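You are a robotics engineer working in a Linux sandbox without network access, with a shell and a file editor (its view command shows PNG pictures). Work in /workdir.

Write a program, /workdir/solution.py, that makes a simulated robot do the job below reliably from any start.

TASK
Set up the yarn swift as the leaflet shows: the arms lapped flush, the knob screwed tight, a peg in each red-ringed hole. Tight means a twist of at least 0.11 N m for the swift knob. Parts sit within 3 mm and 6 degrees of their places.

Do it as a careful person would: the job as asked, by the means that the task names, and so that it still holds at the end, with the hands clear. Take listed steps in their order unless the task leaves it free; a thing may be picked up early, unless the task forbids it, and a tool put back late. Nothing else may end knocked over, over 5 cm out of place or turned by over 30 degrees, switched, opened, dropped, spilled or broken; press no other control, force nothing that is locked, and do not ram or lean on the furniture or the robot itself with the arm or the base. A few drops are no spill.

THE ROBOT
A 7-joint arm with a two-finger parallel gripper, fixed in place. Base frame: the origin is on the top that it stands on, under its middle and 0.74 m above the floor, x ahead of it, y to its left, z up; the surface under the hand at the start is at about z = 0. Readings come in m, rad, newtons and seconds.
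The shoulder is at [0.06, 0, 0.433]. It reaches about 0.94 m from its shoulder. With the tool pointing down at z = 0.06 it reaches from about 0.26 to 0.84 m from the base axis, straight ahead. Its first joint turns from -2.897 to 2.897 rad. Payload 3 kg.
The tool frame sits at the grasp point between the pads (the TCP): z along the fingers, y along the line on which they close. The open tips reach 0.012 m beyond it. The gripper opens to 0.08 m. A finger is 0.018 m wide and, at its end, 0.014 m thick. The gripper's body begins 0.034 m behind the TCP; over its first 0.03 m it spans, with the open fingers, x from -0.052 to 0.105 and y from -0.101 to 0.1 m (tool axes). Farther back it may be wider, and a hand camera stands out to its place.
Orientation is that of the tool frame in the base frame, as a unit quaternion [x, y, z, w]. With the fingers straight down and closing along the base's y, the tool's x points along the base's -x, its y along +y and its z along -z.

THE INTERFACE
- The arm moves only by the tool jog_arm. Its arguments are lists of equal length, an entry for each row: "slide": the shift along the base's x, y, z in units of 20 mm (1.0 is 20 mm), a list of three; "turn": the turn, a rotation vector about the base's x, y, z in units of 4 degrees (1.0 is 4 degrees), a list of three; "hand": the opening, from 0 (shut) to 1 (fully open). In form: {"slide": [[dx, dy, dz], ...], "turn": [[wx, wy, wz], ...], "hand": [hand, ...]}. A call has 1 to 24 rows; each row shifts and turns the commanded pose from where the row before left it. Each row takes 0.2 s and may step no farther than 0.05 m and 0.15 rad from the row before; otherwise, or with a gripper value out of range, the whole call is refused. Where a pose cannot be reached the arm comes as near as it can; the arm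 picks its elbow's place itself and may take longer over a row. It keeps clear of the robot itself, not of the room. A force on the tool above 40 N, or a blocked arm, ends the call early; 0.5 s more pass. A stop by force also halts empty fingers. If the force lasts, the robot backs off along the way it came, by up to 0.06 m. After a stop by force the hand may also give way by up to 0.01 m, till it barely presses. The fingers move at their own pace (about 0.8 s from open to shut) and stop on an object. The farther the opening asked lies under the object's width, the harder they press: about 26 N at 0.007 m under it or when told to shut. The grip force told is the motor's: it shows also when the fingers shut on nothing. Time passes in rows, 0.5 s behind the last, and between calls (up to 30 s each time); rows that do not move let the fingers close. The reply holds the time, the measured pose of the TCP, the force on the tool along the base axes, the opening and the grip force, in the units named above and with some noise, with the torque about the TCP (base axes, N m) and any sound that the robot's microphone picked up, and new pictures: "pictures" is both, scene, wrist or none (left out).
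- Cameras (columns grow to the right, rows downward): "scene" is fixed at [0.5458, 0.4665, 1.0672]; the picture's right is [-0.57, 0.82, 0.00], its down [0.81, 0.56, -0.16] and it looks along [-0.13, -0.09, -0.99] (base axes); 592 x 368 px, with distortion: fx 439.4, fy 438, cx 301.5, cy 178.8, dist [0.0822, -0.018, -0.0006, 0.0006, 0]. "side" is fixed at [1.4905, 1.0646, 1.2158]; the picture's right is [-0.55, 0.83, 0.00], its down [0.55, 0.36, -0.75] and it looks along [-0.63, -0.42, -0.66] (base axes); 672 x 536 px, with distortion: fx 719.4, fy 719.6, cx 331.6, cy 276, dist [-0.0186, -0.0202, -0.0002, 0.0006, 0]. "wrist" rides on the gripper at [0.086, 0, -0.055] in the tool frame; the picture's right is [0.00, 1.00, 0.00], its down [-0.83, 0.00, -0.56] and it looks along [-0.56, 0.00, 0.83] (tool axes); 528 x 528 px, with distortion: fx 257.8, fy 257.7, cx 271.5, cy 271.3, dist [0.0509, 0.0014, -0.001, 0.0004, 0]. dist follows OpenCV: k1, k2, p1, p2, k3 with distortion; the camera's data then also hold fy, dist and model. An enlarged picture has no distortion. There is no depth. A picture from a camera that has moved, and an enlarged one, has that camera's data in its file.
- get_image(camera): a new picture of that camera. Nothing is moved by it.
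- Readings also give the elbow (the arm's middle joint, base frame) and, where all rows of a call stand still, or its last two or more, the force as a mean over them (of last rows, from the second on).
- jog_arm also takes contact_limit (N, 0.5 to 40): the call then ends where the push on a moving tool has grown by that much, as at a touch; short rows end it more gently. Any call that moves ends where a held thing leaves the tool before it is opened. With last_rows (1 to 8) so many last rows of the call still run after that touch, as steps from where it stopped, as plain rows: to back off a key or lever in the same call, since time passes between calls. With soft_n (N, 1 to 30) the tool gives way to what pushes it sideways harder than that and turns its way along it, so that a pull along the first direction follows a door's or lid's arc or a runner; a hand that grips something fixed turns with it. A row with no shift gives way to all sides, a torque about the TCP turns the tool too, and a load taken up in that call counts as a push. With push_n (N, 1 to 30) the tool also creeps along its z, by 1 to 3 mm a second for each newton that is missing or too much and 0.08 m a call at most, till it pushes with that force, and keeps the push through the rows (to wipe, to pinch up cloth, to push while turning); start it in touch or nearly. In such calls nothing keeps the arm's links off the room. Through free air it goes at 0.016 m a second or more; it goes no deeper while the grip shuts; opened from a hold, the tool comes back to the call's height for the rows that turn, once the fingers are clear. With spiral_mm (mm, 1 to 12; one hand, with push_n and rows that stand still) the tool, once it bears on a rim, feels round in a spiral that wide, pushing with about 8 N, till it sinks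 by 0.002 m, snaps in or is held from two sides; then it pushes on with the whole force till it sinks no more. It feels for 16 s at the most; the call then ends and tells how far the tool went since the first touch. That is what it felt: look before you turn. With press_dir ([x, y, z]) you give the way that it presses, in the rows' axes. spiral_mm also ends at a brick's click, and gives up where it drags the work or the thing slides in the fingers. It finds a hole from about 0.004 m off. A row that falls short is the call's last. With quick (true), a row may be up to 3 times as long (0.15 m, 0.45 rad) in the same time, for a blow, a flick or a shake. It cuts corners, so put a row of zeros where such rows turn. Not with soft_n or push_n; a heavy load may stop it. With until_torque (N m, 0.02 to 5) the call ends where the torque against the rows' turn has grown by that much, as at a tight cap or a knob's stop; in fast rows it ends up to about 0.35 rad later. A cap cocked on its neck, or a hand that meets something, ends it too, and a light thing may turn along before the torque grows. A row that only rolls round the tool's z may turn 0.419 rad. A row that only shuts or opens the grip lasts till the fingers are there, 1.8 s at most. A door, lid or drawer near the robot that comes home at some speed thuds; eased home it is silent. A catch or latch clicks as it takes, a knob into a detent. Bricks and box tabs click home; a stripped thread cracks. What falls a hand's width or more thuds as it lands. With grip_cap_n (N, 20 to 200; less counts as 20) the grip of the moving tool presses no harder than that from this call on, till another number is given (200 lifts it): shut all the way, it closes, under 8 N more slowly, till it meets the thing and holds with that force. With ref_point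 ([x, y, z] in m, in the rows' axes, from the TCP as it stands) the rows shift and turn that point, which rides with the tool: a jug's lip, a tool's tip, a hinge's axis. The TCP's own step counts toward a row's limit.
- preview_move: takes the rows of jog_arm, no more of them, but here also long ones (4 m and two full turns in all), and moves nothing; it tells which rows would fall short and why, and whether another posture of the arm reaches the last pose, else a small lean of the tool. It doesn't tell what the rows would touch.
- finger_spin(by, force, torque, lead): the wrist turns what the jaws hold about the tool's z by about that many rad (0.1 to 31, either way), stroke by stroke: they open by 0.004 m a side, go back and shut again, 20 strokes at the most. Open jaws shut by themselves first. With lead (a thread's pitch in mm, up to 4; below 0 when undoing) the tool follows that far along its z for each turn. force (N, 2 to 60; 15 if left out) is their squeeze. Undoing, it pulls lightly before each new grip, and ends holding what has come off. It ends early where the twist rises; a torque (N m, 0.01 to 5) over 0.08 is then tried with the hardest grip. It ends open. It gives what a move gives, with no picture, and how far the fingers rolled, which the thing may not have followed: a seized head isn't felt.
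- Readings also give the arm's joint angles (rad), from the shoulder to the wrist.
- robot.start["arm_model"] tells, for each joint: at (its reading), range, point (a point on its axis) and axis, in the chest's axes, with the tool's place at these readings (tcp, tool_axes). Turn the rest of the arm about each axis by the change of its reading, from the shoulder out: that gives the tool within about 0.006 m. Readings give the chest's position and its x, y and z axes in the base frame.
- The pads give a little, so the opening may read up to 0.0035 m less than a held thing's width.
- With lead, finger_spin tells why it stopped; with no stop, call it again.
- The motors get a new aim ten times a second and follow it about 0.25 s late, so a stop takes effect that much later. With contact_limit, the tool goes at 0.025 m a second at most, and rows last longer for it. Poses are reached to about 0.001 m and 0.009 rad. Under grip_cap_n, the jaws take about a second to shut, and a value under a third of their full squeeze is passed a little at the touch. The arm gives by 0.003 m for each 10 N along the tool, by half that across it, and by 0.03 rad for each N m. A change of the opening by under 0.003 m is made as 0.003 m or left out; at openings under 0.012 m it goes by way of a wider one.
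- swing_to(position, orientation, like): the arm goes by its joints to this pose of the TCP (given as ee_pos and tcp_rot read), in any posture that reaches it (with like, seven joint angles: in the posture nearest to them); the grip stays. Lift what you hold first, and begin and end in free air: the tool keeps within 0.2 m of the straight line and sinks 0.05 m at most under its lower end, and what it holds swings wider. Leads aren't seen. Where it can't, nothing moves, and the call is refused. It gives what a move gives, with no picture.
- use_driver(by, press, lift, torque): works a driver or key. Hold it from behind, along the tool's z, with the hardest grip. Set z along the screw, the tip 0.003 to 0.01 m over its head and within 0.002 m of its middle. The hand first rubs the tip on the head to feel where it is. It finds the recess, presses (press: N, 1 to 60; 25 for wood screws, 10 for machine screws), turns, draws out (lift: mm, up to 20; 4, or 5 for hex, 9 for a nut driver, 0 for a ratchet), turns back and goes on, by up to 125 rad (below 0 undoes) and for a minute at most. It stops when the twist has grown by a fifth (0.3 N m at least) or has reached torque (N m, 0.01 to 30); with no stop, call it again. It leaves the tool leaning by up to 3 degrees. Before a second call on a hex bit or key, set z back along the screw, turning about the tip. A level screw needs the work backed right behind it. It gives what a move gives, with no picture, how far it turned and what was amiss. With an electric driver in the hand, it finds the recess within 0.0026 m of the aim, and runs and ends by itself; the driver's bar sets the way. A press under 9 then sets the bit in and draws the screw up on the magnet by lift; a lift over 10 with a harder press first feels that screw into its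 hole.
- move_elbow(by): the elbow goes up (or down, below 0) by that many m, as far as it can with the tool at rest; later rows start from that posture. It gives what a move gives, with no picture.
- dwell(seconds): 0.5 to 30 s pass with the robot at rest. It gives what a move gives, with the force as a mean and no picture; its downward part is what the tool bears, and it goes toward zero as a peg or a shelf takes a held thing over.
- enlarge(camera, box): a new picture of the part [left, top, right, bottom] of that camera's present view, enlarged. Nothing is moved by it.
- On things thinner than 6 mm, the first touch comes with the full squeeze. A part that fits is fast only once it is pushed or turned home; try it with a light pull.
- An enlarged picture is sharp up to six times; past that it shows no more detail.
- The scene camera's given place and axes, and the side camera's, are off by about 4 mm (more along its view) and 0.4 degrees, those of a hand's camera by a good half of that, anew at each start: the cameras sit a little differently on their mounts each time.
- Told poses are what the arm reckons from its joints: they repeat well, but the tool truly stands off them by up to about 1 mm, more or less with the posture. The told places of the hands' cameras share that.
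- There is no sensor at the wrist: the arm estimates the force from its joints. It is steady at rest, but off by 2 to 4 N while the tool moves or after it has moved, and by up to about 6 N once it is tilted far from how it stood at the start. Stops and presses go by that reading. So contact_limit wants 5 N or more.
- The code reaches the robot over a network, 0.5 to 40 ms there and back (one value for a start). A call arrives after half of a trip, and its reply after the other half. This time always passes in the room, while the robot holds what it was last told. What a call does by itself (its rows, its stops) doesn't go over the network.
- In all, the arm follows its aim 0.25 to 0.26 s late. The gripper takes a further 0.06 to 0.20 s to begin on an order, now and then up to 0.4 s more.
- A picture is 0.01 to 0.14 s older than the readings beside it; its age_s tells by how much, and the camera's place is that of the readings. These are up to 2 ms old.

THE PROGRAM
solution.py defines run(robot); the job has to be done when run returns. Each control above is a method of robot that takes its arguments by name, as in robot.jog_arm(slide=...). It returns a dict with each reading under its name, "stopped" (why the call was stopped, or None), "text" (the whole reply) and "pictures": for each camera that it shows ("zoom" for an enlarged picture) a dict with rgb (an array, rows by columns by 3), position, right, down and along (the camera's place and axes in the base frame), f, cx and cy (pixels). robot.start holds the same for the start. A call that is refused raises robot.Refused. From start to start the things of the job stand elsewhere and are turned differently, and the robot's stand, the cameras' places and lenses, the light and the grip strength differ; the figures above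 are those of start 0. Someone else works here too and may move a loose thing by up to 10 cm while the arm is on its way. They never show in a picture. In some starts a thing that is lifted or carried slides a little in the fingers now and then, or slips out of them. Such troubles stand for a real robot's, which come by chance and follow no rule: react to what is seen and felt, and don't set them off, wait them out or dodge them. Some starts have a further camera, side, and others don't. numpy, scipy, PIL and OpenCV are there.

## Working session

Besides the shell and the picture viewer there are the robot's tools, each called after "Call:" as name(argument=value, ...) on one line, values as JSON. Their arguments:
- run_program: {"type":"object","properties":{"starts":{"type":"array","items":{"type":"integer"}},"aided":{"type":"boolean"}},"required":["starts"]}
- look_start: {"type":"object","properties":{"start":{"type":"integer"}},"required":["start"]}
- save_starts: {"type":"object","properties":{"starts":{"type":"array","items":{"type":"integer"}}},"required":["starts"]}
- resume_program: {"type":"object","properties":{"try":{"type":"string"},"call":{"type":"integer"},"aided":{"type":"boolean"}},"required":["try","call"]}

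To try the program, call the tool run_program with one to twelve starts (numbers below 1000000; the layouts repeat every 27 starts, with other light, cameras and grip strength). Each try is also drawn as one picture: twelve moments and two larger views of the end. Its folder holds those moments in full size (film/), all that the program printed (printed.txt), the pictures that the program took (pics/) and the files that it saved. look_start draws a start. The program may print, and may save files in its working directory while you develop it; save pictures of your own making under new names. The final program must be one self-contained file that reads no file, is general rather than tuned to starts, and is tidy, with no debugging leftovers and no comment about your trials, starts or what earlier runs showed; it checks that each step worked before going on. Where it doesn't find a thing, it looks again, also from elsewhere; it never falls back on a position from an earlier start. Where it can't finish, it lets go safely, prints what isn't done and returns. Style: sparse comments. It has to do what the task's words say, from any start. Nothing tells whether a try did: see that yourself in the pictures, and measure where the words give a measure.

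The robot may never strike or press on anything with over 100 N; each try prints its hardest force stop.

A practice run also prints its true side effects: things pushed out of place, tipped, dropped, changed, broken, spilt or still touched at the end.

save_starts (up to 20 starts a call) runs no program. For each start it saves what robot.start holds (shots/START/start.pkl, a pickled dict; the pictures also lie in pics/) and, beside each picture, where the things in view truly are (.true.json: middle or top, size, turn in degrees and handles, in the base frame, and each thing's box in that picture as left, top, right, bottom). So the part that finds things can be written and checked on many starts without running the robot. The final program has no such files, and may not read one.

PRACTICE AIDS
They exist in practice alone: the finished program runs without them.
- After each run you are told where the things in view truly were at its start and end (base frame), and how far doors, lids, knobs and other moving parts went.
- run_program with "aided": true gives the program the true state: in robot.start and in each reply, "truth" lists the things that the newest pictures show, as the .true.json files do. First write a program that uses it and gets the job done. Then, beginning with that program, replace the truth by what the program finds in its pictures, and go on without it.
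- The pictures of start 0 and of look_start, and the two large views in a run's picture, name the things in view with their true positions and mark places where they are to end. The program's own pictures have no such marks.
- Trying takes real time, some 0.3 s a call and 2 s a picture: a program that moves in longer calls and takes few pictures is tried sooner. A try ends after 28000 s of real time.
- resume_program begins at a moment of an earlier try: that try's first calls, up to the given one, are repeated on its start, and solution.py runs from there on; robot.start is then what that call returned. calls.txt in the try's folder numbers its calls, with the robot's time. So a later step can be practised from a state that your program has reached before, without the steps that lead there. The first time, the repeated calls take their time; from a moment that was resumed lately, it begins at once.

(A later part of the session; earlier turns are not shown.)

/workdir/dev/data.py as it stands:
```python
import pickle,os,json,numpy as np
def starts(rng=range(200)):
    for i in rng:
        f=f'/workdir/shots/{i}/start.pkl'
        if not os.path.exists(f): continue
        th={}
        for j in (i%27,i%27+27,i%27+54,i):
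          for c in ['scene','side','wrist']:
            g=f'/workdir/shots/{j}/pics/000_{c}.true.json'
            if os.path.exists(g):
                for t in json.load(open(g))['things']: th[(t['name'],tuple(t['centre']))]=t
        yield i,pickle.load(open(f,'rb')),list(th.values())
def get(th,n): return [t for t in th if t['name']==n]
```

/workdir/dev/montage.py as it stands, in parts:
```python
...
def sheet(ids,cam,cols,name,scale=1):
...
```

View /workdir/start0/pics/000_scene.png

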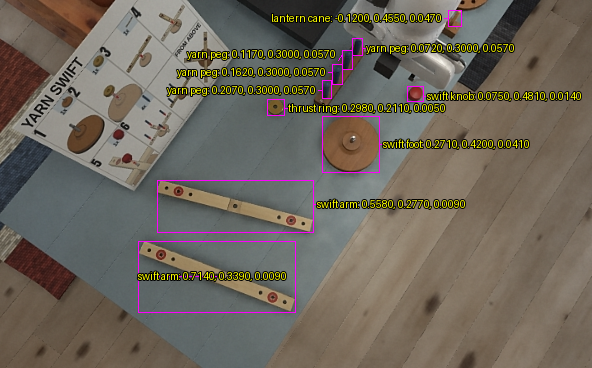

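View /workdir/start0/pics/000_side.png

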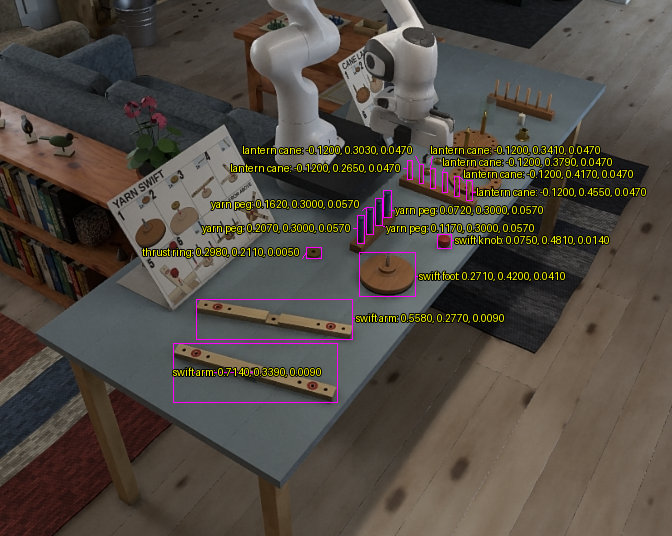

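```bash
cd /workdir; cat dev/montage.py dev/sheet.py dev/logsheet.py; cat dev/e4.py dev/e5.py dev/e6.py dev/e8.py; python3 - <<'E'
import sys; sys.path.insert(0,'dev')
from data import *
for i,s,th in starts(range(27)):
    print(i,'ee',np.round(s['ee_pos'],2), list(s['pictures']))
    for n in ['swift foot','thrust ring','swift knob','swift arm','yarn peg']:
        print('   ',n,[(np.round(t['centre'][:2],3).tolist(), round(float(np.hypot(t['centre'][0]-.06,t['centre'][1])),2), t.get('turn')) for t in get(th,n)])
    if i==0: print(set(t['name'] for t in th), th[0])
E
```

```text
import pickle,sys,os,cv2,numpy as np
def sheet(ids,cam,cols,name,scale=1):
    ims=[]
    for i in ids:
        f=f'shots/{i}/start.pkl'
        if not os.path.exists(f): continue
        s=pickle.load(open(f,'rb'))['pictures']
        if cam not in s: continue
        im=s[cam]['rgb'][:,:,::-1].copy()
        if scale!=1: im=cv2.resize(im,None,fx=scale,fy=scale,interpolation=cv2.INTER_AREA)
        cv2.putText(im,str(i),(5,25),0,0.9,(0,255,255),2)
        ims.append(im)
    while len(ims)%cols: ims.append(np.zeros_like(ims[0]))
    cv2.imwrite(name,np.vstack([np.hstack(ims[k:k+cols]) for k in range(0,len(ims),cols)]))
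if __name__=='__main__':
    sheet(range(1,14),'scene',3,'view/sc1.png')
    sheet(range(14,26),'scene',3,'view/sc2.png')
    sheet(range(1,14),'wrist',4,'view/w1.png',0.9)
import sys,cv2,numpy as np,pickle
def sheet(ims,cols,name,size=440,labels=None):
    out=[]
    for k,im in enumerate(ims):
        s=size/max(im.shape[:2]); im=cv2.resize(im,None,fx=s,fy=s,interpolation=cv2.INTER_AREA if s<1 else cv2.INTER_CUBIC)
        c=np.zeros((size,size,3),np.uint8); c[:min(size,im.shape[0]),:min(size,im.shape[1])]=im[:size,:size]
        if labels: cv2.putText(c,str(labels[k]),(4,16),0,0.55,(0,255,255),1,cv2.LINE_AA)
        out.append(c)
    while len(out)%cols: out.append(np.zeros_like(out[0]))
    cv2.imwrite(name,np.vstack([np.hstack(out[k:k+cols]) for k in range(0,len(out),cols)]))
if __name__=='__main__':
    import glob,os
    run=sys.argv[1]; ids=[]
    for a in sys.argv[2].split(','):
        if '-' in a: x,y=a.split('-'); ids+=range(int(x),int(y)+1)
        else: ids.append(int(a))
    cols=int(sys.argv[3]); size=int(sys.argv[4])
    fs=[f for i in ids for f in sorted(glob.glob(f'{run}/pics/{i:03d}_*.png'))]
    sheet([cv2.imread(f) for f in fs],cols,'view/s.png',size,[os.path.basename(f)[:-4] for f in fs])
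import sys,pickle,cv2
from sheet import sheet
log=pickle.load(open(sys.argv[1]+'/log.pkl','rb'))
sel=sys.argv[4].split(',') if len(sys.argv)>4 else None
it=[(f'{k} {t}',d['rgb'][:,:,::-1]) for k,(t,d,l) in enumerate(log) if sel is None or t in sel or str(k) in sel]
sheet([i for _,i in it],int(sys.argv[2]),'/workdir/view/s.png',int(sys.argv[3]),[t for t,_ in it])
def lower(b,z,limit=6):
    d=z-b.p[2]; n=int(np.ceil(abs(d)/0.004))
    b.jog([[0,0,d/n]]*n,contact_limit=limit); b.show('lower')
def tr(b): print([ (t['name'],t['centre'],t['yaw'],t['tilt']) for t in b.last['truth'] if 'swift' in t['name'] or 'peg' in t['name']])
def run(robot):
    b=Bot(robot)
    F=np.array([0.2712,0.4196,0]); Z=np.array([0,0,1.]); U=lambda y:np.array([np.cos(y),np.sin(y),0])
    K=np.array([0.075,0.481,0]); y=np.radians(-80)
    b.goto(K+Z*0.16,y); b.grip(0.055); b.move(K+Z*0.07); b.zoom(K+Z*0.014,0.03,'knob'); b.move(K+Z*0.02,step=0.02,fine=True); b.zoom(K+Z*0.014,0.03,'knob'); b.grip(0); b.show('knob grip'); b.zoom(K+Z*0.014,0.03,'knobheld')
    b.move(K+Z*0.16,step=0.03); b.zoom(b.p-Z*0.006,0.03,'knobheld')
    y=np.radians(145)
    b.goto(F+Z*0.16,y); b.goto(F+Z*0.112,y,fine=True); b.zoom(b.p-Z*0.02,0.035,'knobover')
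    lower(b,0.085,5); b.zoom(b.p-Z*0.01,0.035,'knobon')
    for k in range(4):
        b.last=robot.finger_spin(by=25,force=15,torque=0.16,lead=1.25); b.show('spin'); print(b.last.keys())
        b.hand=b.last['opening']/0.08
        b.zoom(b.p-Z*0.01,0.035,'spun'); b.last=b.pic('scene','sc') if 'ee_pos' in robot.get_image(camera='scene') else b.last; tr(b)
        if b.last['stopped']: break
    b.save()
def lower(b,z,limit=6):
    d=z-b.p[2]; n=int(np.ceil(abs(d)/0.004))
    b.jog([[0,0,d/n]]*n,contact_limit=limit); b.show('lower')
def tr(b):
    r=b.r.get_image(camera='side'); print([ (t['name'][-4:],t['centre'],t['yaw'],t['tilt']) for t in r['truth'] if 'swift' in t['name'] or 'peg' in t['name']])
def run(robot):
    b=Bot(robot)
    F=np.array([0.2712,0.4196,0]); Z=np.array([0,0,1.]); U=lambda y:np.array([np.cos(y),np.sin(y),0])
    b.hand=b.last['opening']/0.08
    b.move(F+Z*0.2); b.goto(F+Z*0.2,1.5); print(b.last['joint angles']); b.last=robot.move_elbow(by=0.2); b.show('elbow'); print(b.last['joint angles'])
    P=np.array([0.207,0.3,0]); y=np.radians(180)
    b.goto(P+Z*0.2,y); b.grip(0.036); b.move(P+Z*0.135); b.zoom(P+Z*0.07,0.05,'peg'); b.move(P+Z*0.078,step=0.02,fine=True); b.grip(0); b.show('peg grip'); b.zoom(P+Z*0.06,0.05,'pegheld')
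    b.move(P+Z*0.2,step=0.02); b.show('up'); b.zoom(b.p-Z*0.02,0.06,'pegheld'); b.zoom(b.p-Z*0.06,0.02,'pegtip'); b.pic('wrist','pegw')
    H=F+U(np.radians(9.6))*0.14
    b.goto(H+Z*0.2,y); b.goto(H+Z*0.146,y,fine=True); b.zoom(H+Z*0.07,0.02,'pegover')
    lower(b,0.11,5); b.zoom(H+Z*0.07,0.02,'pegon'); tr(b)
    for k in range(4):
        b.jog([[0,0,-0.0007]]+[[0,0,0]]*3); b.show('push'); tr(b)
    b.zoom(H+Z*0.07,0.02,'pegon')
    b.grip(0.036); b.move(H+Z*0.2); b.zoom(H+Z*0.1,0.06,'pegdone'); b.zoom(H+Z*0.1,0.06,'pegdone','side'); tr(b)
    b.save()
def tr(b):
    r=b.r.get_image(camera='side'); print([ (t['name'][-4:],t['centre'],t['yaw'],t['tilt']) for t in r['truth'] if 'swift' in t['name'] or 'peg' in t['name']][:4])
def run(robot):
    b=Bot(robot); b.hand=0
    def s(tag): print(tag,b.p,b.last['mean force'])
    z0=b.p[2]
    for z in (0.128,0.124,0.121,0.118):
        b.jog([[0,0,(z-b.p[2])/4]]*4+[[0,0,0]]*3); s('down'); tr(b)
    for z in (0.124,0.128,0.134):
        b.jog([[0,0,(z-b.p[2])/4]]*4+[[0,0,0]]*3); s('up'); tr(b)
    b.jog([[0,0,(0.114-b.p[2])/8]]*8+[[0,0,0]]*3); s('down'); tr(b)
    for k in range(5):
        b.jog([[0,0,-0.001]]+[[0,0,0]]*3); s('push'); tr(b)
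    for z in (0.12,0.124,0.128,0.134):
        b.jog([[0,0,(z-b.p[2])/4]]*4+[[0,0,0]]*3); s('up'); tr(b)
def tr(b,c='wrist'):
    r=b.r.get_image(camera=c); print([ (t['name'][-4:],t['centre'],t['yaw'],t['tilt']) for t in r['truth'] if 'arm' in t['name'] or 'peg' in t['name']])
def run(robot):
    b=Bot(robot); Z=np.array([0,0,1.]); U=lambda y:np.array([np.cos(y),np.sin(y),0]); S=np.array([0.06,0,0.433])
    def J(t): print(t,b.p,b.last['joint angles'],b.last['elbow'],b.last.get('mean force'),[l[:100] for l in b.last['text'].split('\n') if 'reach' in l or 'allow' in l])
    if b.p[0]<0.3:
        az=np.radians(23.5)
        b.goto(S*[1,0,0]+U(az)*0.5+Z*0.3,az+np.pi)
        A=np.array([0.818,0.332,0]); n=np.radians(7)
        R=down(n+np.pi,0.55,n); b.grip(0.0)
        edge=R@[-0.009,0,0.012]
        c=A-U(n)*0.004+Z*0.018
        b.move(c-edge+Z*0.12-U(n)*0.05,R)
        b.move(c-edge+Z*0.01,R,fine=True); J('near')
        b.jog([[0,0,-0.003]]*6,contact_limit=5); J('touch')
        b.jog([[0,0,-0.0015]]+[[0,0,0]]*3); J('press')
        for k in range(4):
            b.jog([list(-U(n)*0.005)]*3+[[0,0,0]]*2); J('drag'); tr(b)
        b.pic('wrist','w')
        b.move(b.p+Z*0.1); tr(b)
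    else:
        P=np.array([0.23,0.12,0])
        for t in robot.start['truth']:
            if t['name']=='yarn peg' and t['centre'][0]<0.24: P=np.array(t['centre'])*[1,1,0]
        az=np.arctan2(P[1],P[0]-0.06); y=np.radians(135)
        b.goto(P+U(az)*0.12+Z*0.2,y); J('out'); b.grip(0.032)
        b.move(P+U(az)*0.06+Z*0.135); J('in')
        b.move(P+Z*0.125); J('over'); b.pic('side','s')
        b.move(P+Z*0.078,fine=True); J('at'); b.grip(0); b.pic('side','s')
        b.move(P+Z*0.10); J('up'); tr(b)
        b.move(P+Z*0.19+U(az)*0.1); J('away')
        b.goto([0.45,-0.1,0.2],0.5); J('far'); b.pic('side','s')
        b.last=robot.move_elbow(by=0.3); J('elbow')
    b.save()
0 ee [0.18 0.41 0.32] ['scene', 'wrist', 'side']
    swift foot [([0.271, 0.42], 0.47, None)]
    thrust ring [([0.298, 0.211], 0.32, None)]
    swift knob [([0.075, 0.481], 0.48, None)]
    swift arm [([0.558, 0.277], 0.57, None), ([0.714, 0.339], 0.74, None)]
    yarn peg [([0.207, 0.3], 0.33, None), ([0.162, 0.3], 0.32, None), ([0.117, 0.3], 0.31, None), ([0.072, 0.3], 0.3, None)]
{'swift knob', 'leaflet', 'yarn peg', 'swift arm', 'thrust ring', 'swift foot', 'lantern cane'} {'name': 'swift foot', 'centre': [0.271, 0.42, 0.041], 'size': [0.14, 0.14, 0.082], 'yaw': -177.0, 'tilt': 0, 'foot_top_z': [0.0, 0.082], 'box': [231, 185, 323, 272]}
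1 ee [ 0.42 -0.24  0.35] ['scene', 'wrist', 'side']
    swift foot [([0.563, 0.069], 0.51, None)]
    thrust ring [([0.653, 0.329], 0.68, None)]
    swift knob [([0.717, 0.17], 0.68, None)]
    swift arm [([0.346, -0.088], 0.3, None), ([0.265, -0.192], 0.28, None)]
    yarn peg [([0.631, 0.207], 0.61, None), ([0.663, 0.239], 0.65, None), ([0.695, 0.271], 0.69, None), ([0.726, 0.303], 0.73, None)]
2 ee [0.49 0.07 0.3 ] ['scene', 'wrist', 'side']
    swift foot [([0.645, 0.045], 0.59, None)]
    thrust ring [([0.469, -0.149], 0.44, None)]
    swift knob [([0.492, -0.037], 0.43, None)]
    swift arm [([0.691, -0.206], 0.66, None), ([0.778, -0.385], 0.81, None)]
    yarn peg [([0.43, 0.065], 0.38, None), ([0.398, 0.097], 0.35, None), ([0.366, 0.129], 0.33, None), ([0.334, 0.161], 0.32, None)]
3 ee [ 0.49 -0.02  0.26] ['scene', 'wrist', 'side']
    swift foot [([0.484, 0.024], 0.42, None)]
    thrust ring [([0.696, 0.033], 0.64, None)]
    swift knob [([0.689, -0.064], 0.63, None), ([0.689, -0.063], 0.63, None)]
    swift arm [([0.36, -0.183], 0.35, None), ([0.225, -0.25], 0.3, None)]
    yarn peg [([0.631, 0.136], 0.59, None), ([0.663, 0.168], 0.63, None), ([0.695, 0.2], 0.67, None), ([0.727, 0.232], 0.71, None), ([0.726, 0.232], 0.71, None)]
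4 ee [0.18 0.45 0.29] ['scene', 'wrist', 'side']
    swift foot [([0.359, 0.358], 0.47, None)]
    thrust ring [([0.347, 0.195], 0.35, None)]
    swift knob [([0.406, 0.501], 0.61, None)]
    swift arm [([0.63, 0.322], 0.65, None), ([0.818, 0.332], 0.83, None), ([0.63, 0.323], 0.66, None)]
    yarn peg [([0.207, 0.3], 0.33, None), ([0.162, 0.3], 0.32, None), ([0.117, 0.3], 0.31, None), ([0.072, 0.3], 0.3, None)]
5 ee [0.54 0.13 0.35] ['scene', 'wrist', 'side']
    swift foot []
    thrust ring []
    swift knob []
    swift arm []
    yarn peg []
6 ee [0.42 0.14 0.31] ['scene', 'wrist', 'side']
    swift foot [([0.564, 0.127], 0.52, None)]
    thrust ring [([0.735, 0.036], 0.68, None)]
    swift knob [([0.504, -0.079], 0.45, None)]
    swift arm [([0.657, -0.177], 0.62, None), ([0.742, -0.364], 0.77, None)]
    yarn peg [([0.43, 0.065], 0.38, None), ([0.398, 0.097], 0.35, None), ([0.366, 0.129], 0.33, None), ([0.334, 0.161], 0.32, None)]
8 ee [0.49 0.01 0.26] ['scene', 'wrist', 'side']
    swift foot [([0.414, -0.325], 0.48, None)]
    thrust ring [([0.222, -0.241], 0.29, None)]
    swift knob [([0.252, 0.082], 0.21, None)]
    swift arm [([0.331, -0.572], 0.63, None), ([0.317, -0.696], 0.74, None)]
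    yarn peg [([0.3, -0.107], 0.26, None), ([0.3, -0.062], 0.25, None), ([0.3, -0.017], 0.24, None), ([0.3, 0.028], 0.24, None)]
9 ee [0.36 0.33 0.33] ['scene', 'wrist', 'side']
    swift foot []
    thrust ring []
    swift knob []
    swift arm []
    yarn peg []
10 ee [0.03 0.43 0.35] ['scene', 'wrist', 'side']
    swift foot []
    thrust ring []
    swift knob []
    swift arm []
    yarn peg []
11 ee [ 0.33 -0.34  0.34] ['scene', 'wrist', 'side']
    swift foot [([0.364, -0.175], 0.35, None)]
    thrust ring [([0.67, 0.014], 0.61, None)]
    swift knob [([0.816, 0.115], 0.76, None)]
    swift arm [([0.144, -0.276], 0.29, None), ([0.255, -0.273], 0.34, None)]
    yarn peg [([0.631, 0.136], 0.59, None), ([0.663, 0.168], 0.63, None), ([0.695, 0.2], 0.67, None), ([0.726, 0.232], 0.71, None)]
12 ee [0.34 0.35 0.3 ] ['scene', 'wrist', 'side']
    swift foot [([0.597, -0.101], 0.55, None)]
    thrust ring [([0.472, 0.121], 0.43, None)]
    swift knob [([0.776, 0.096], 0.72, None)]
    swift arm [([0.387, -0.144], 0.36, None), ([0.227, -0.277], 0.32, None)]
    yarn peg [([0.631, 0.136], 0.59, None), ([0.663, 0.168], 0.63, None), ([0.695, 0.2], 0.67, None), ([0.727, 0.232], 0.71, None), ([0.726, 0.232], 0.71, None)]
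13 ee [ 0.13 -0.49  0.32] ['scene', 'wrist', 'side']
    swift foot [([0.439, -0.394], 0.55, None)]
    thrust ring [([0.282, -0.1], 0.24, None)]
    swift knob [([0.469, -0.091], 0.42, None)]
    swift arm [([0.38, -0.657], 0.73, None), ([0.273, -0.797], 0.82, None)]
    yarn peg [([0.35, -0.257], 0.39, None), ([0.35, -0.212], 0.36, None), ([0.35, -0.167], 0.33, None), ([0.35, -0.122], 0.31, None)]
14 ee [0.32 0.37 0.27] ['scene', 'wrist', 'side']
    swift foot [([0.268, 0.365], 0.42, None)]
    thrust ring [([0.409, 0.386], 0.52, None)]
    swift knob [([0.411, 0.654], 0.74, None)]
    swift arm [([0.297, 0.171], 0.29, None), ([0.317, 0.042], 0.26, None)]
    yarn peg [([0.3, 0.593], 0.64, None), ([0.3, 0.638], 0.68, None), ([0.3, 0.683], 0.72, None), ([0.3, 0.728], 0.77, None)]
15 ee [0.02 0.39 0.31] ['scene', 'wrist', 'side']
    swift foot [([0.392, 0.361], 0.49, None)]
    thrust ring [([0.242, 0.419], 0.46, None)]
    swift knob [([0.112, 0.382], 0.39, None)]
    swift arm [([0.644, 0.345], 0.68, None), ([0.803, 0.275], 0.79, None)]
    yarn peg [([0.207, 0.3], 0.33, None), ([0.162, 0.3], 0.32, None), ([0.117, 0.3], 0.31, None), ([0.072, 0.3], 0.3, None)]
16 ee [0.47 0.03 0.34] ['scene', 'wrist', 'side']
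    swift foot [([0.538, -0.082], 0.48, None)]
    thrust ring [([0.51, 0.091], 0.46, None)]
    swift knob [([0.371, -0.014], 0.31, None)]
    swift arm [([0.739, -0.226], 0.72, None), ([0.774, -0.386], 0.81, None)]
    yarn peg [([0.43, 0.065], 0.38, None), ([0.398, 0.097], 0.35, None), ([0.366, 0.129], 0.33, None), ([0.334, 0.161], 0.32, None)]
17 ee [ 0.42 -0.24  0.32] ['scene', 'wrist', 'side']
    swift foot []
    thrust ring []
    swift knob []
    swift arm []
    yarn peg []
18 ee [0.39 0.29 0.27] ['scene', 'wrist', 'side']
    swift foot [([0.443, 0.384], 0.54, None)]
    thrust ring [([0.39, 0.195], 0.38, None)]
    swift knob [([0.258, 0.391], 0.44, None)]
    swift arm [([0.675, 0.342], 0.7, None), ([0.815, 0.263], 0.8, None)]
    yarn peg [([0.207, 0.3], 0.33, None), ([0.162, 0.3], 0.32, None), ([0.117, 0.3], 0.31, None), ([0.072, 0.3], 0.3, None)]
19 ee [0.38 0.3  0.3 ] ['scene', 'wrist', 'side']
    swift foot [([0.704, -0.095], 0.65, None)]
    thrust ring [([0.606, 0.046], 0.55, None)]
    swift knob [([0.489, -0.019], 0.43, None)]
    swift arm [([0.695, -0.307], 0.71, None), ([0.822, -0.325], 0.83, None)]
    yarn peg [([0.43, 0.065], 0.38, None), ([0.398, 0.097], 0.35, None), ([0.366, 0.129], 0.33, None), ([0.334, 0.161], 0.32, None)]
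20 ee [0.48 0.03 0.29] ['scene', 'wrist', 'side']
    swift foot [([0.488, 0.227], 0.48, None)]
    thrust ring [([0.497, 0.414], 0.6, None)]
    swift knob [([0.473, 0.69], 0.8, None)]
    swift arm [([0.298, 0.307], 0.39, None), ([0.316, -0.024], 0.26, None)]
    yarn peg [([0.35, 0.543], 0.62, None), ([0.35, 0.588], 0.66, None), ([0.35, 0.633], 0.7, None), ([0.35, 0.678], 0.74, None)]
21 ee [0.47 0.15 0.35] ['scene', 'wrist', 'side']
    swift foot [([0.469, -0.064], 0.41, None)]
    thrust ring [([0.385, 0.188], 0.38, None)]
    swift knob [([0.273, -0.031], 0.22, None)]
    swift arm [([0.654, -0.19], 0.62, None), ([0.747, -0.37], 0.78, None)]
    yarn peg [([0.359, 0.065], 0.31, None), ([0.327, 0.097], 0.28, None), ([0.295, 0.129], 0.27, None), ([0.263, 0.161], 0.26, None)]
22 ee [0.51 0.24 0.31] ['scene', 'wrist', 'side']
    swift foot [([0.333, 0.249], 0.37, None)]
    thrust ring [([0.502, 0.28], 0.52, None)]
    swift knob [([0.383, 0.4], 0.51, None)]
    swift arm [([0.652, 0.311], 0.67, None), ([0.787, 0.279], 0.78, None)]
    yarn peg [([0.207, 0.3], 0.33, None), ([0.162, 0.3], 0.32, None), ([0.117, 0.3], 0.31, None), ([0.072, 0.3], 0.3, None)]
23 ee [0.43 0.23 0.35] ['scene', 'wrist', 'side']
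    swift foot [([0.234, 0.457], 0.49, None)]
    thrust ring [([0.382, 0.328], 0.46, None)]
    swift knob [([0.488, 0.718], 0.84, None)]
    swift arm [([0.3, 0.184], 0.3, None), ([0.334, -0.02], 0.27, None)]
    yarn peg [([0.3, 0.593], 0.64, None), ([0.3, 0.638], 0.68, None), ([0.3, 0.683], 0.72, None), ([0.3, 0.728], 0.77, None)]
24 ee [ 0.49 -0.    0.35] ['scene', 'wrist', 'side']
    swift foot [([0.279, -0.339], 0.4, None)]
    thrust ring [([0.652, -0.427], 0.73, None)]
    swift knob [([0.724, -0.441], 0.8, None)]
    swift arm [([0.109, -0.31], 0.31, None), ([-0.01, -0.342], 0.35, None)]
    yarn peg [([0.593, -0.3], 0.61, None), ([0.638, -0.3], 0.65, None), ([0.683, -0.3], 0.69, None), ([0.728, -0.3], 0.73, None)]
25 ee [0.49 0.28 0.3 ] ['scene', 'wrist', 'side']
    swift foot [([0.414, -0.136], 0.38, None)]
    thrust ring [([0.604, -0.005], 0.54, None)]
    swift knob [([0.307, 0.257], 0.36, None)]
    swift arm [([0.653, -0.276], 0.65, None), ([0.769, -0.375], 0.8, None)]
    yarn peg [([0.324, 0.03], 0.27, None), ([0.292, 0.062], 0.24, None), ([0.26, 0.094], 0.22, None), ([0.228, 0.125], 0.21, None)]
26 ee [0.04 0.53 0.31] ['scene', 'wrist', 'side']
    swift foot [([0.44, 0.355], 0.52, None)]
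    thrust ring [([0.573, 0.451], 0.68, None)]
    swift knob [([0.471, 0.535], 0.67, None)]
    swift arm [([0.377, 0.151], 0.35, None), ([0.32, 0.012], 0.26, None)]
    yarn peg [([0.35, 0.543], 0.62, None), ([0.35, 0.588], 0.66, None), ([0.35, 0.633], 0.7, None), ([0.35, 0.678], 0.74, None)]
```

```bash
cd /workdir; python3 - <<'E'
import sys; sys.path.insert(0,'dev')
from montage import sheet
sheet([1,2,3,4,5,6,8,9,10,11,12,13],'scene',3,'view/sc1.png')
sheet([14,15,16,17,18,19,20,21,22,23,24,25],'scene',3,'view/sc2.png')
E
```

```text
(no output)
```

View /workdir/view/sc1.png

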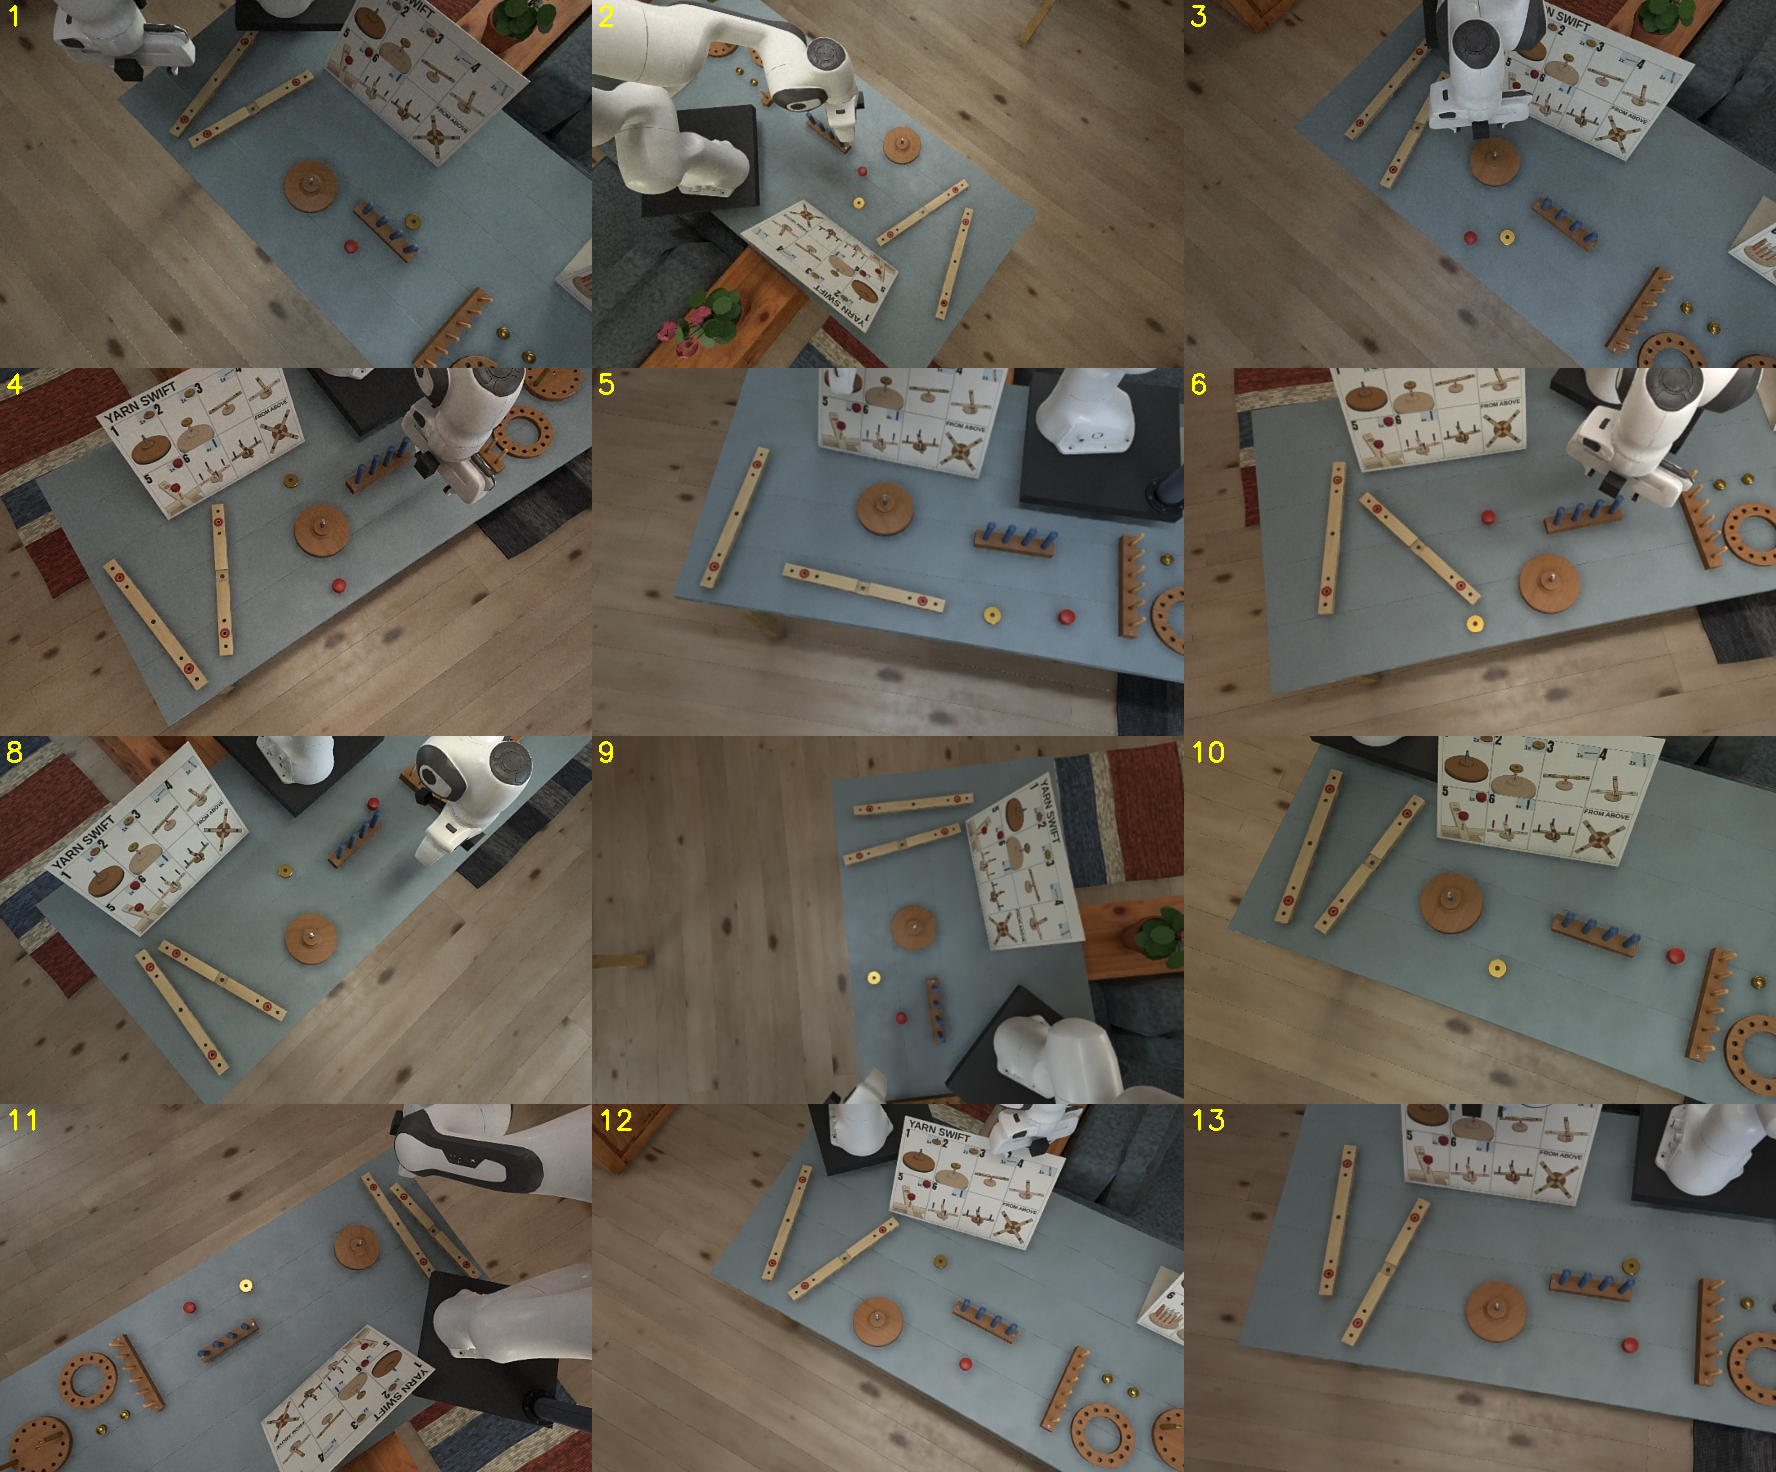

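View /workdir/view/sc2.png

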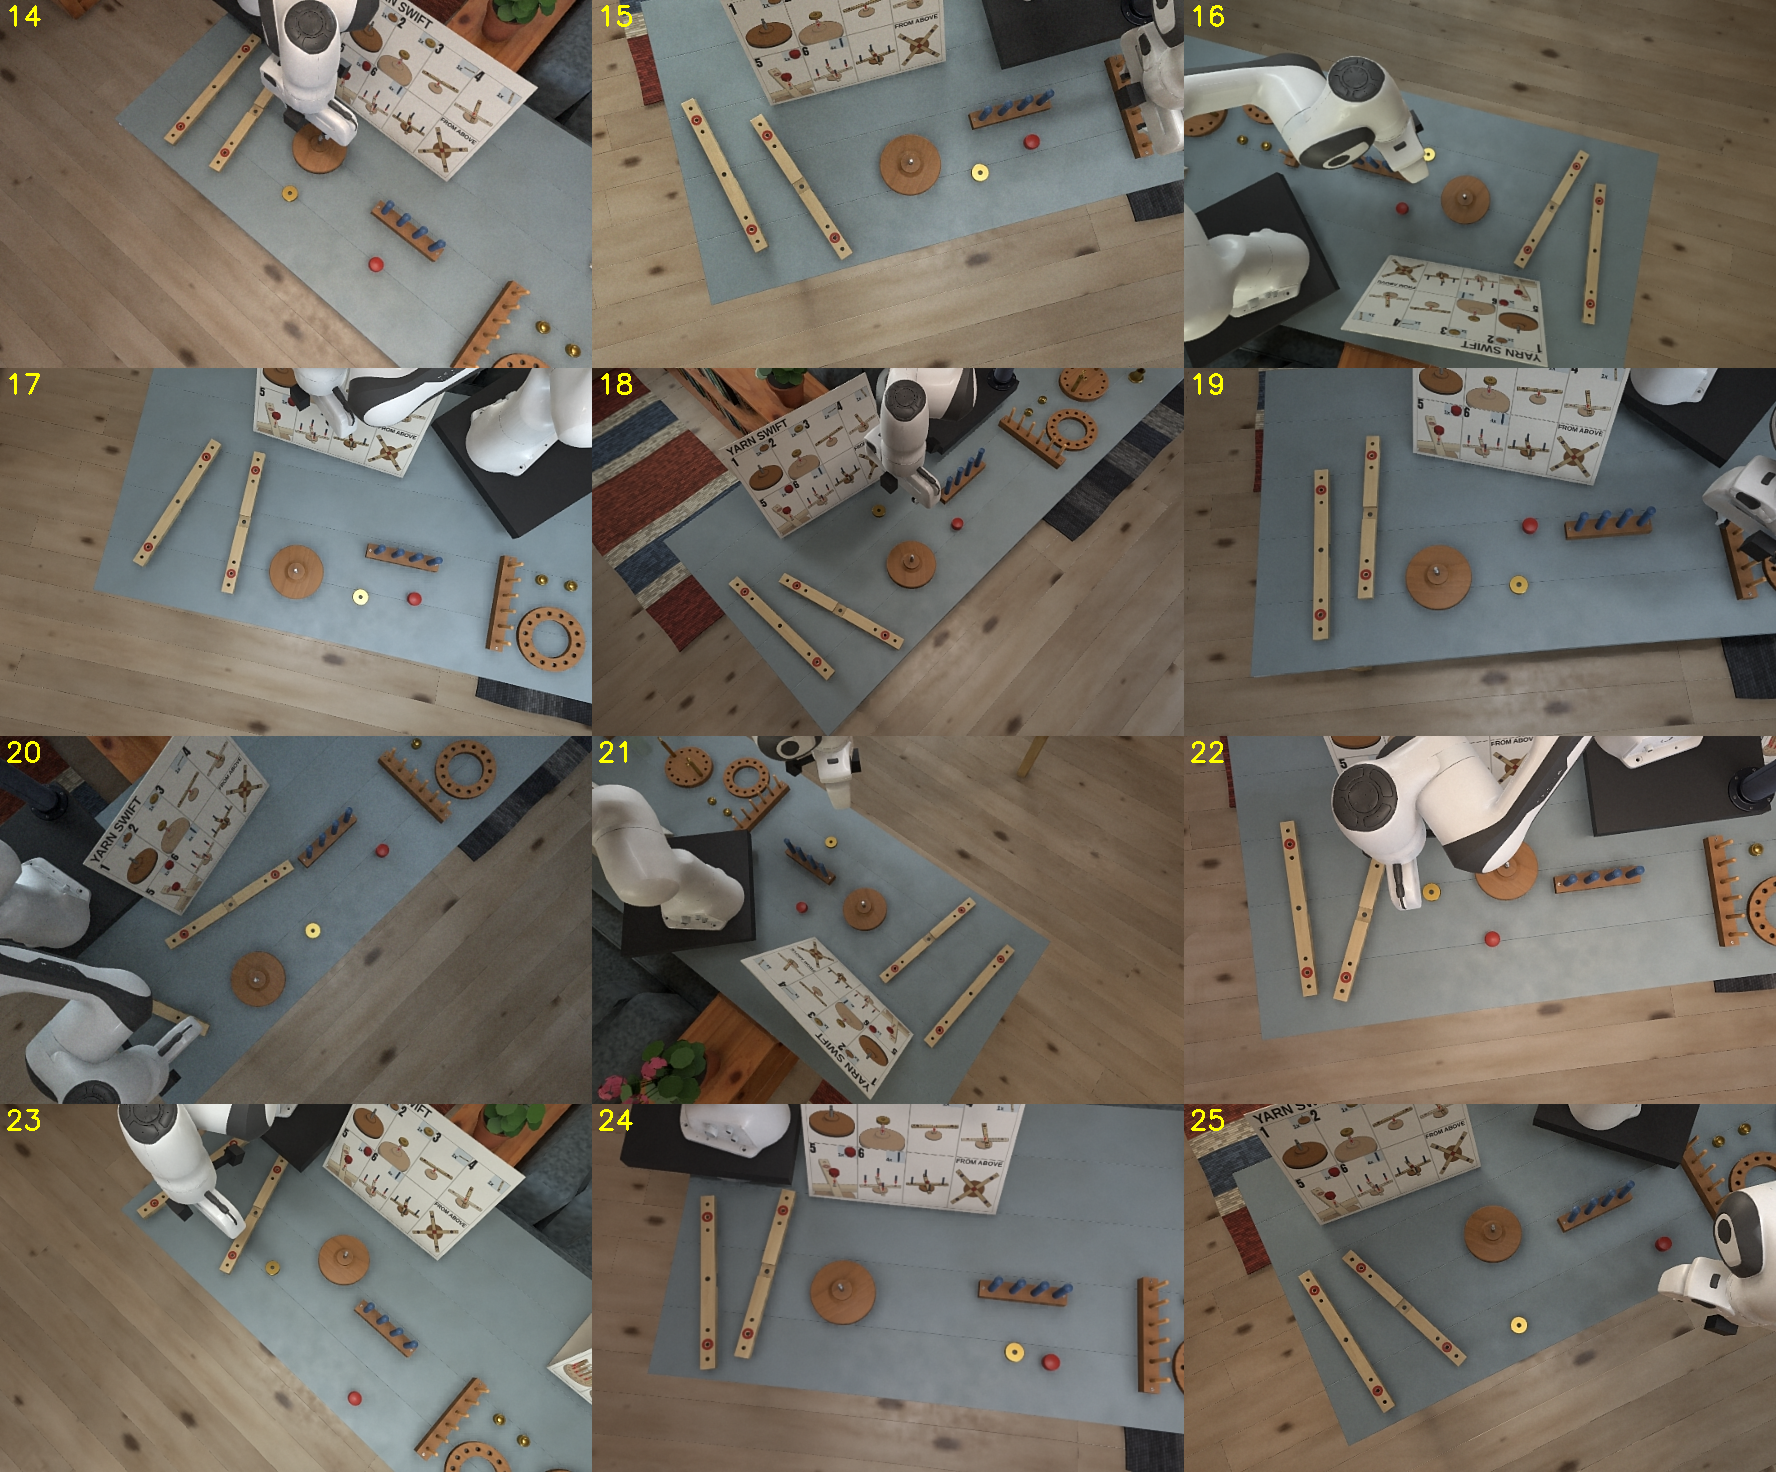

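```bash
cd /workdir; python3 - <<'E'
import pickle
for r in ['004_start0','005_start0','006_start0','007_start0','008_start0','009_start0']:
    try:
        log=pickle.load(open(f'runs/{r}/log.pkl','rb'))
        print(r,[(k,t) for k,(t,d,l) in enumerate(log)])
    except Exception as e: print(r,e)
s=pickle.load(open('shots/0/start.pkl','rb'))
print(s.keys()); 
import pprint; pprint.pprint(s['arm_model'])
print({k:v for k,v in s.items() if k not in('pictures','arm_model','text')})
E
PYTHONPATH=dev python3 dev/logsheet.py runs/004_start0 4 440
```

```text
004_start0 [(0, 'footw'), (1, 'foot'), (2, 'spindle'), (3, 'footw'), (4, 'foot'), (5, 'spindle'), (6, 'footw'), (7, 'foot'), (8, 'spindle'), (9, 'footw'), (10, 'foot'), (11, 'spindle'), (12, 'footw'), (13, 'foot'), (14, 'spindle'), (15, 'hand'), (16, 'hand'), (17, 'shut'), (18, 'shut'), (19, 'half'), (20, 'half'), (21, 'hand'), (22, 'spindle2'), (23, 'knob'), (24, 'peg'), (25, 'ring'), (26, 'armw'), (27, 'armc'), (28, 'arme'), (29, 'armw2'), (30, 'sc')]
005_start0 [(0, 'foot'), (1, 'spindle'), (2, 'foot'), (3, 'spindle'), (4, 'ring'), (5, 'ringheld'), (6, 'ringheld'), (7, 'ringover'), (8, 'ringon'), (9, 'ringdone'), (10, 'arm'), (11, 'armheld'), (12, 'armheldw'), (13, 'armheld'), (14, 'armoverw'), (15, 'armover'), (16, 'armon'), (17, 'armdone'), (18, 'armdone')]
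006_start0 [(0, 'ringdone'), (1, 'armheld'), (2, 'armheldw'), (3, 'armheldw'), (4, 'armheld'), (5, 'armoverw'), (6, 'armon'), (7, 'armdone'), (8, 'armdone'), (9, 'armheld'), (10, 'armheldw'), (11, 'armheldw'), (12, 'armheld'), (13, 'armoverw'), (14, 'armon'), (15, 'armdone'), (16, 'armdone'), (17, 'knobw'), (18, 'sc')]
007_start0 [(0, 'knob'), (1, 'knob'), (2, 'knobheld'), (3, 'knobheld'), (4, 'knobover'), (5, 'knobon'), (6, 'spun'), (7, 'spun'), (8, 'spun')]
008_start0 [Errno 2] No such file or directory: 'runs/008_start0/log.pkl'
009_start0 [Errno 2] No such file or directory: 'runs/009_start0/log.pkl'
dict_keys(['stopped', 'text', 't', 'ee_pos', 'tcp_rot', 'wrist_force', 'torque', 'opening', 'finger_force', 'joint angles', 'elbow', 'chest position', 'chest axes', 'pictures', 'arm_model'])
{'at': [1.25716, -0.18745, 0.02182, 2.59391, 0.00611, 0.73635, 1.27252],
 'axis': [[0.0, 0.0, 1.0],
          [-0.9512, 0.3085, 0.0],
          [-0.0575, -0.1772, 0.9825],
          [-0.9576, 0.288, -0.0041],
          [0.196, 0.6413, -0.7418],
          [-0.9563, 0.2924, 0.0001],
          [-0.0005, -0.0013, -1.0]],
 'point': [[0.06, 0.0, 0.0],
           [0.06, 0.0, 0.0],
           [0.0418, -0.056, 0.3105],
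           [0.0651, 0.0216, 0.3259],
           [0.1578, 0.3266, 0.0963],
           [0.1578, 0.3266, 0.0963],
           [0.1835, 0.4106, -0.0108]],
 'range': [[-2.86234, 2.86234],
           [-1.72788, 1.72788],
           [-2.86234, 2.86234],
           [0.10472, 3.03687],
           [-2.86234, 2.86234],
           [-0.57596, 3.12414],
           [-3.64774, 2.07694]],
 'slides': [False, False, False, False, False, False, False],
 'tcp': [0.1834, 0.4104, -0.1108],
 'tool_axes': [[-1.0, -0.0016, 0.0005],
               [-0.0016, 1.0, -0.0013],
               [-0.0005, -0.0013, -1.0]]}
{'stopped': None, 't': 0.0, 'ee_pos': [0.1833, 0.4106, 0.3222], 'tcp_rot': [-0.001, 1.0, -0.001, 0.0], 'wrist_force': [0.0, 0.0, 0.0], 'torque': [0.0, 0.0, 0.0], 'opening': 0.0799, 'finger_force': 0.0, 'joint angles': [1.257, -0.187, 0.023, 2.594, 0.007, 0.737, 1.272], 'elbow': [0.065, 0.0222, 0.7588], 'chest position': [0.0001, 0.0001, 0.4331], 'chest axes': [[1.0, 0.0004, 0.0], [-0.0004, 1.0, 0.0], [0.0, 0.0, 1.0]]}Traceback (most recent call last):
  File "/workdir/dev/logsheet.py", line 1, in <module>
    import sys,pickle,cv2
ModuleNotFoundError: No module named 'cv2'
```

View /workdir/view/s.png

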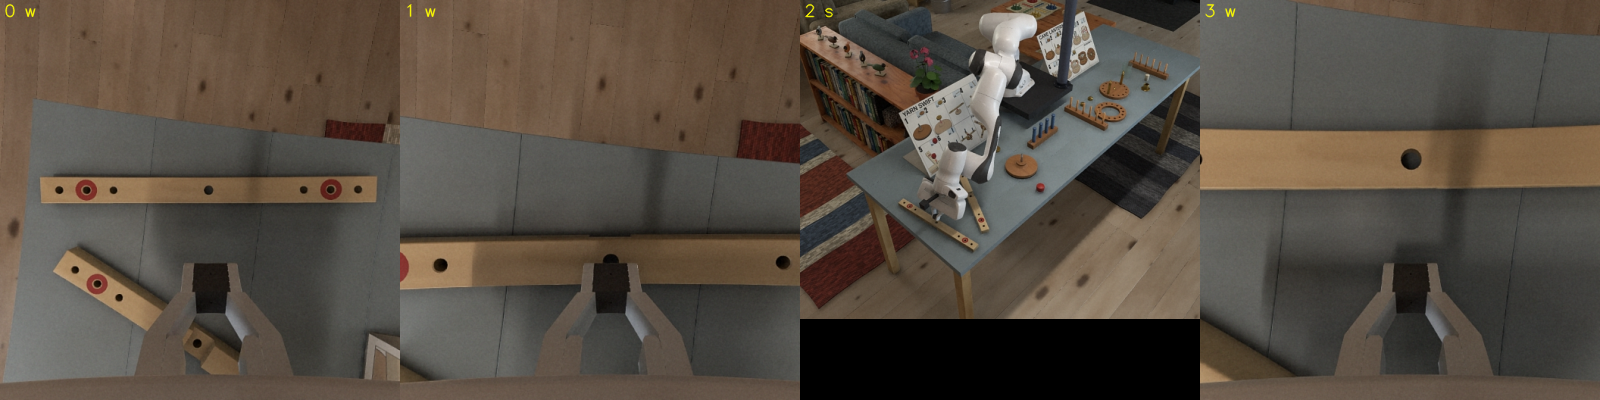

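```bash
cd /workdir; python3 dev/logsheet.py runs/004_start0 4 440 0,1,2,15,16,18,20,22,23,24,25,26,27,28,29,30
```

```text
(no output)
```

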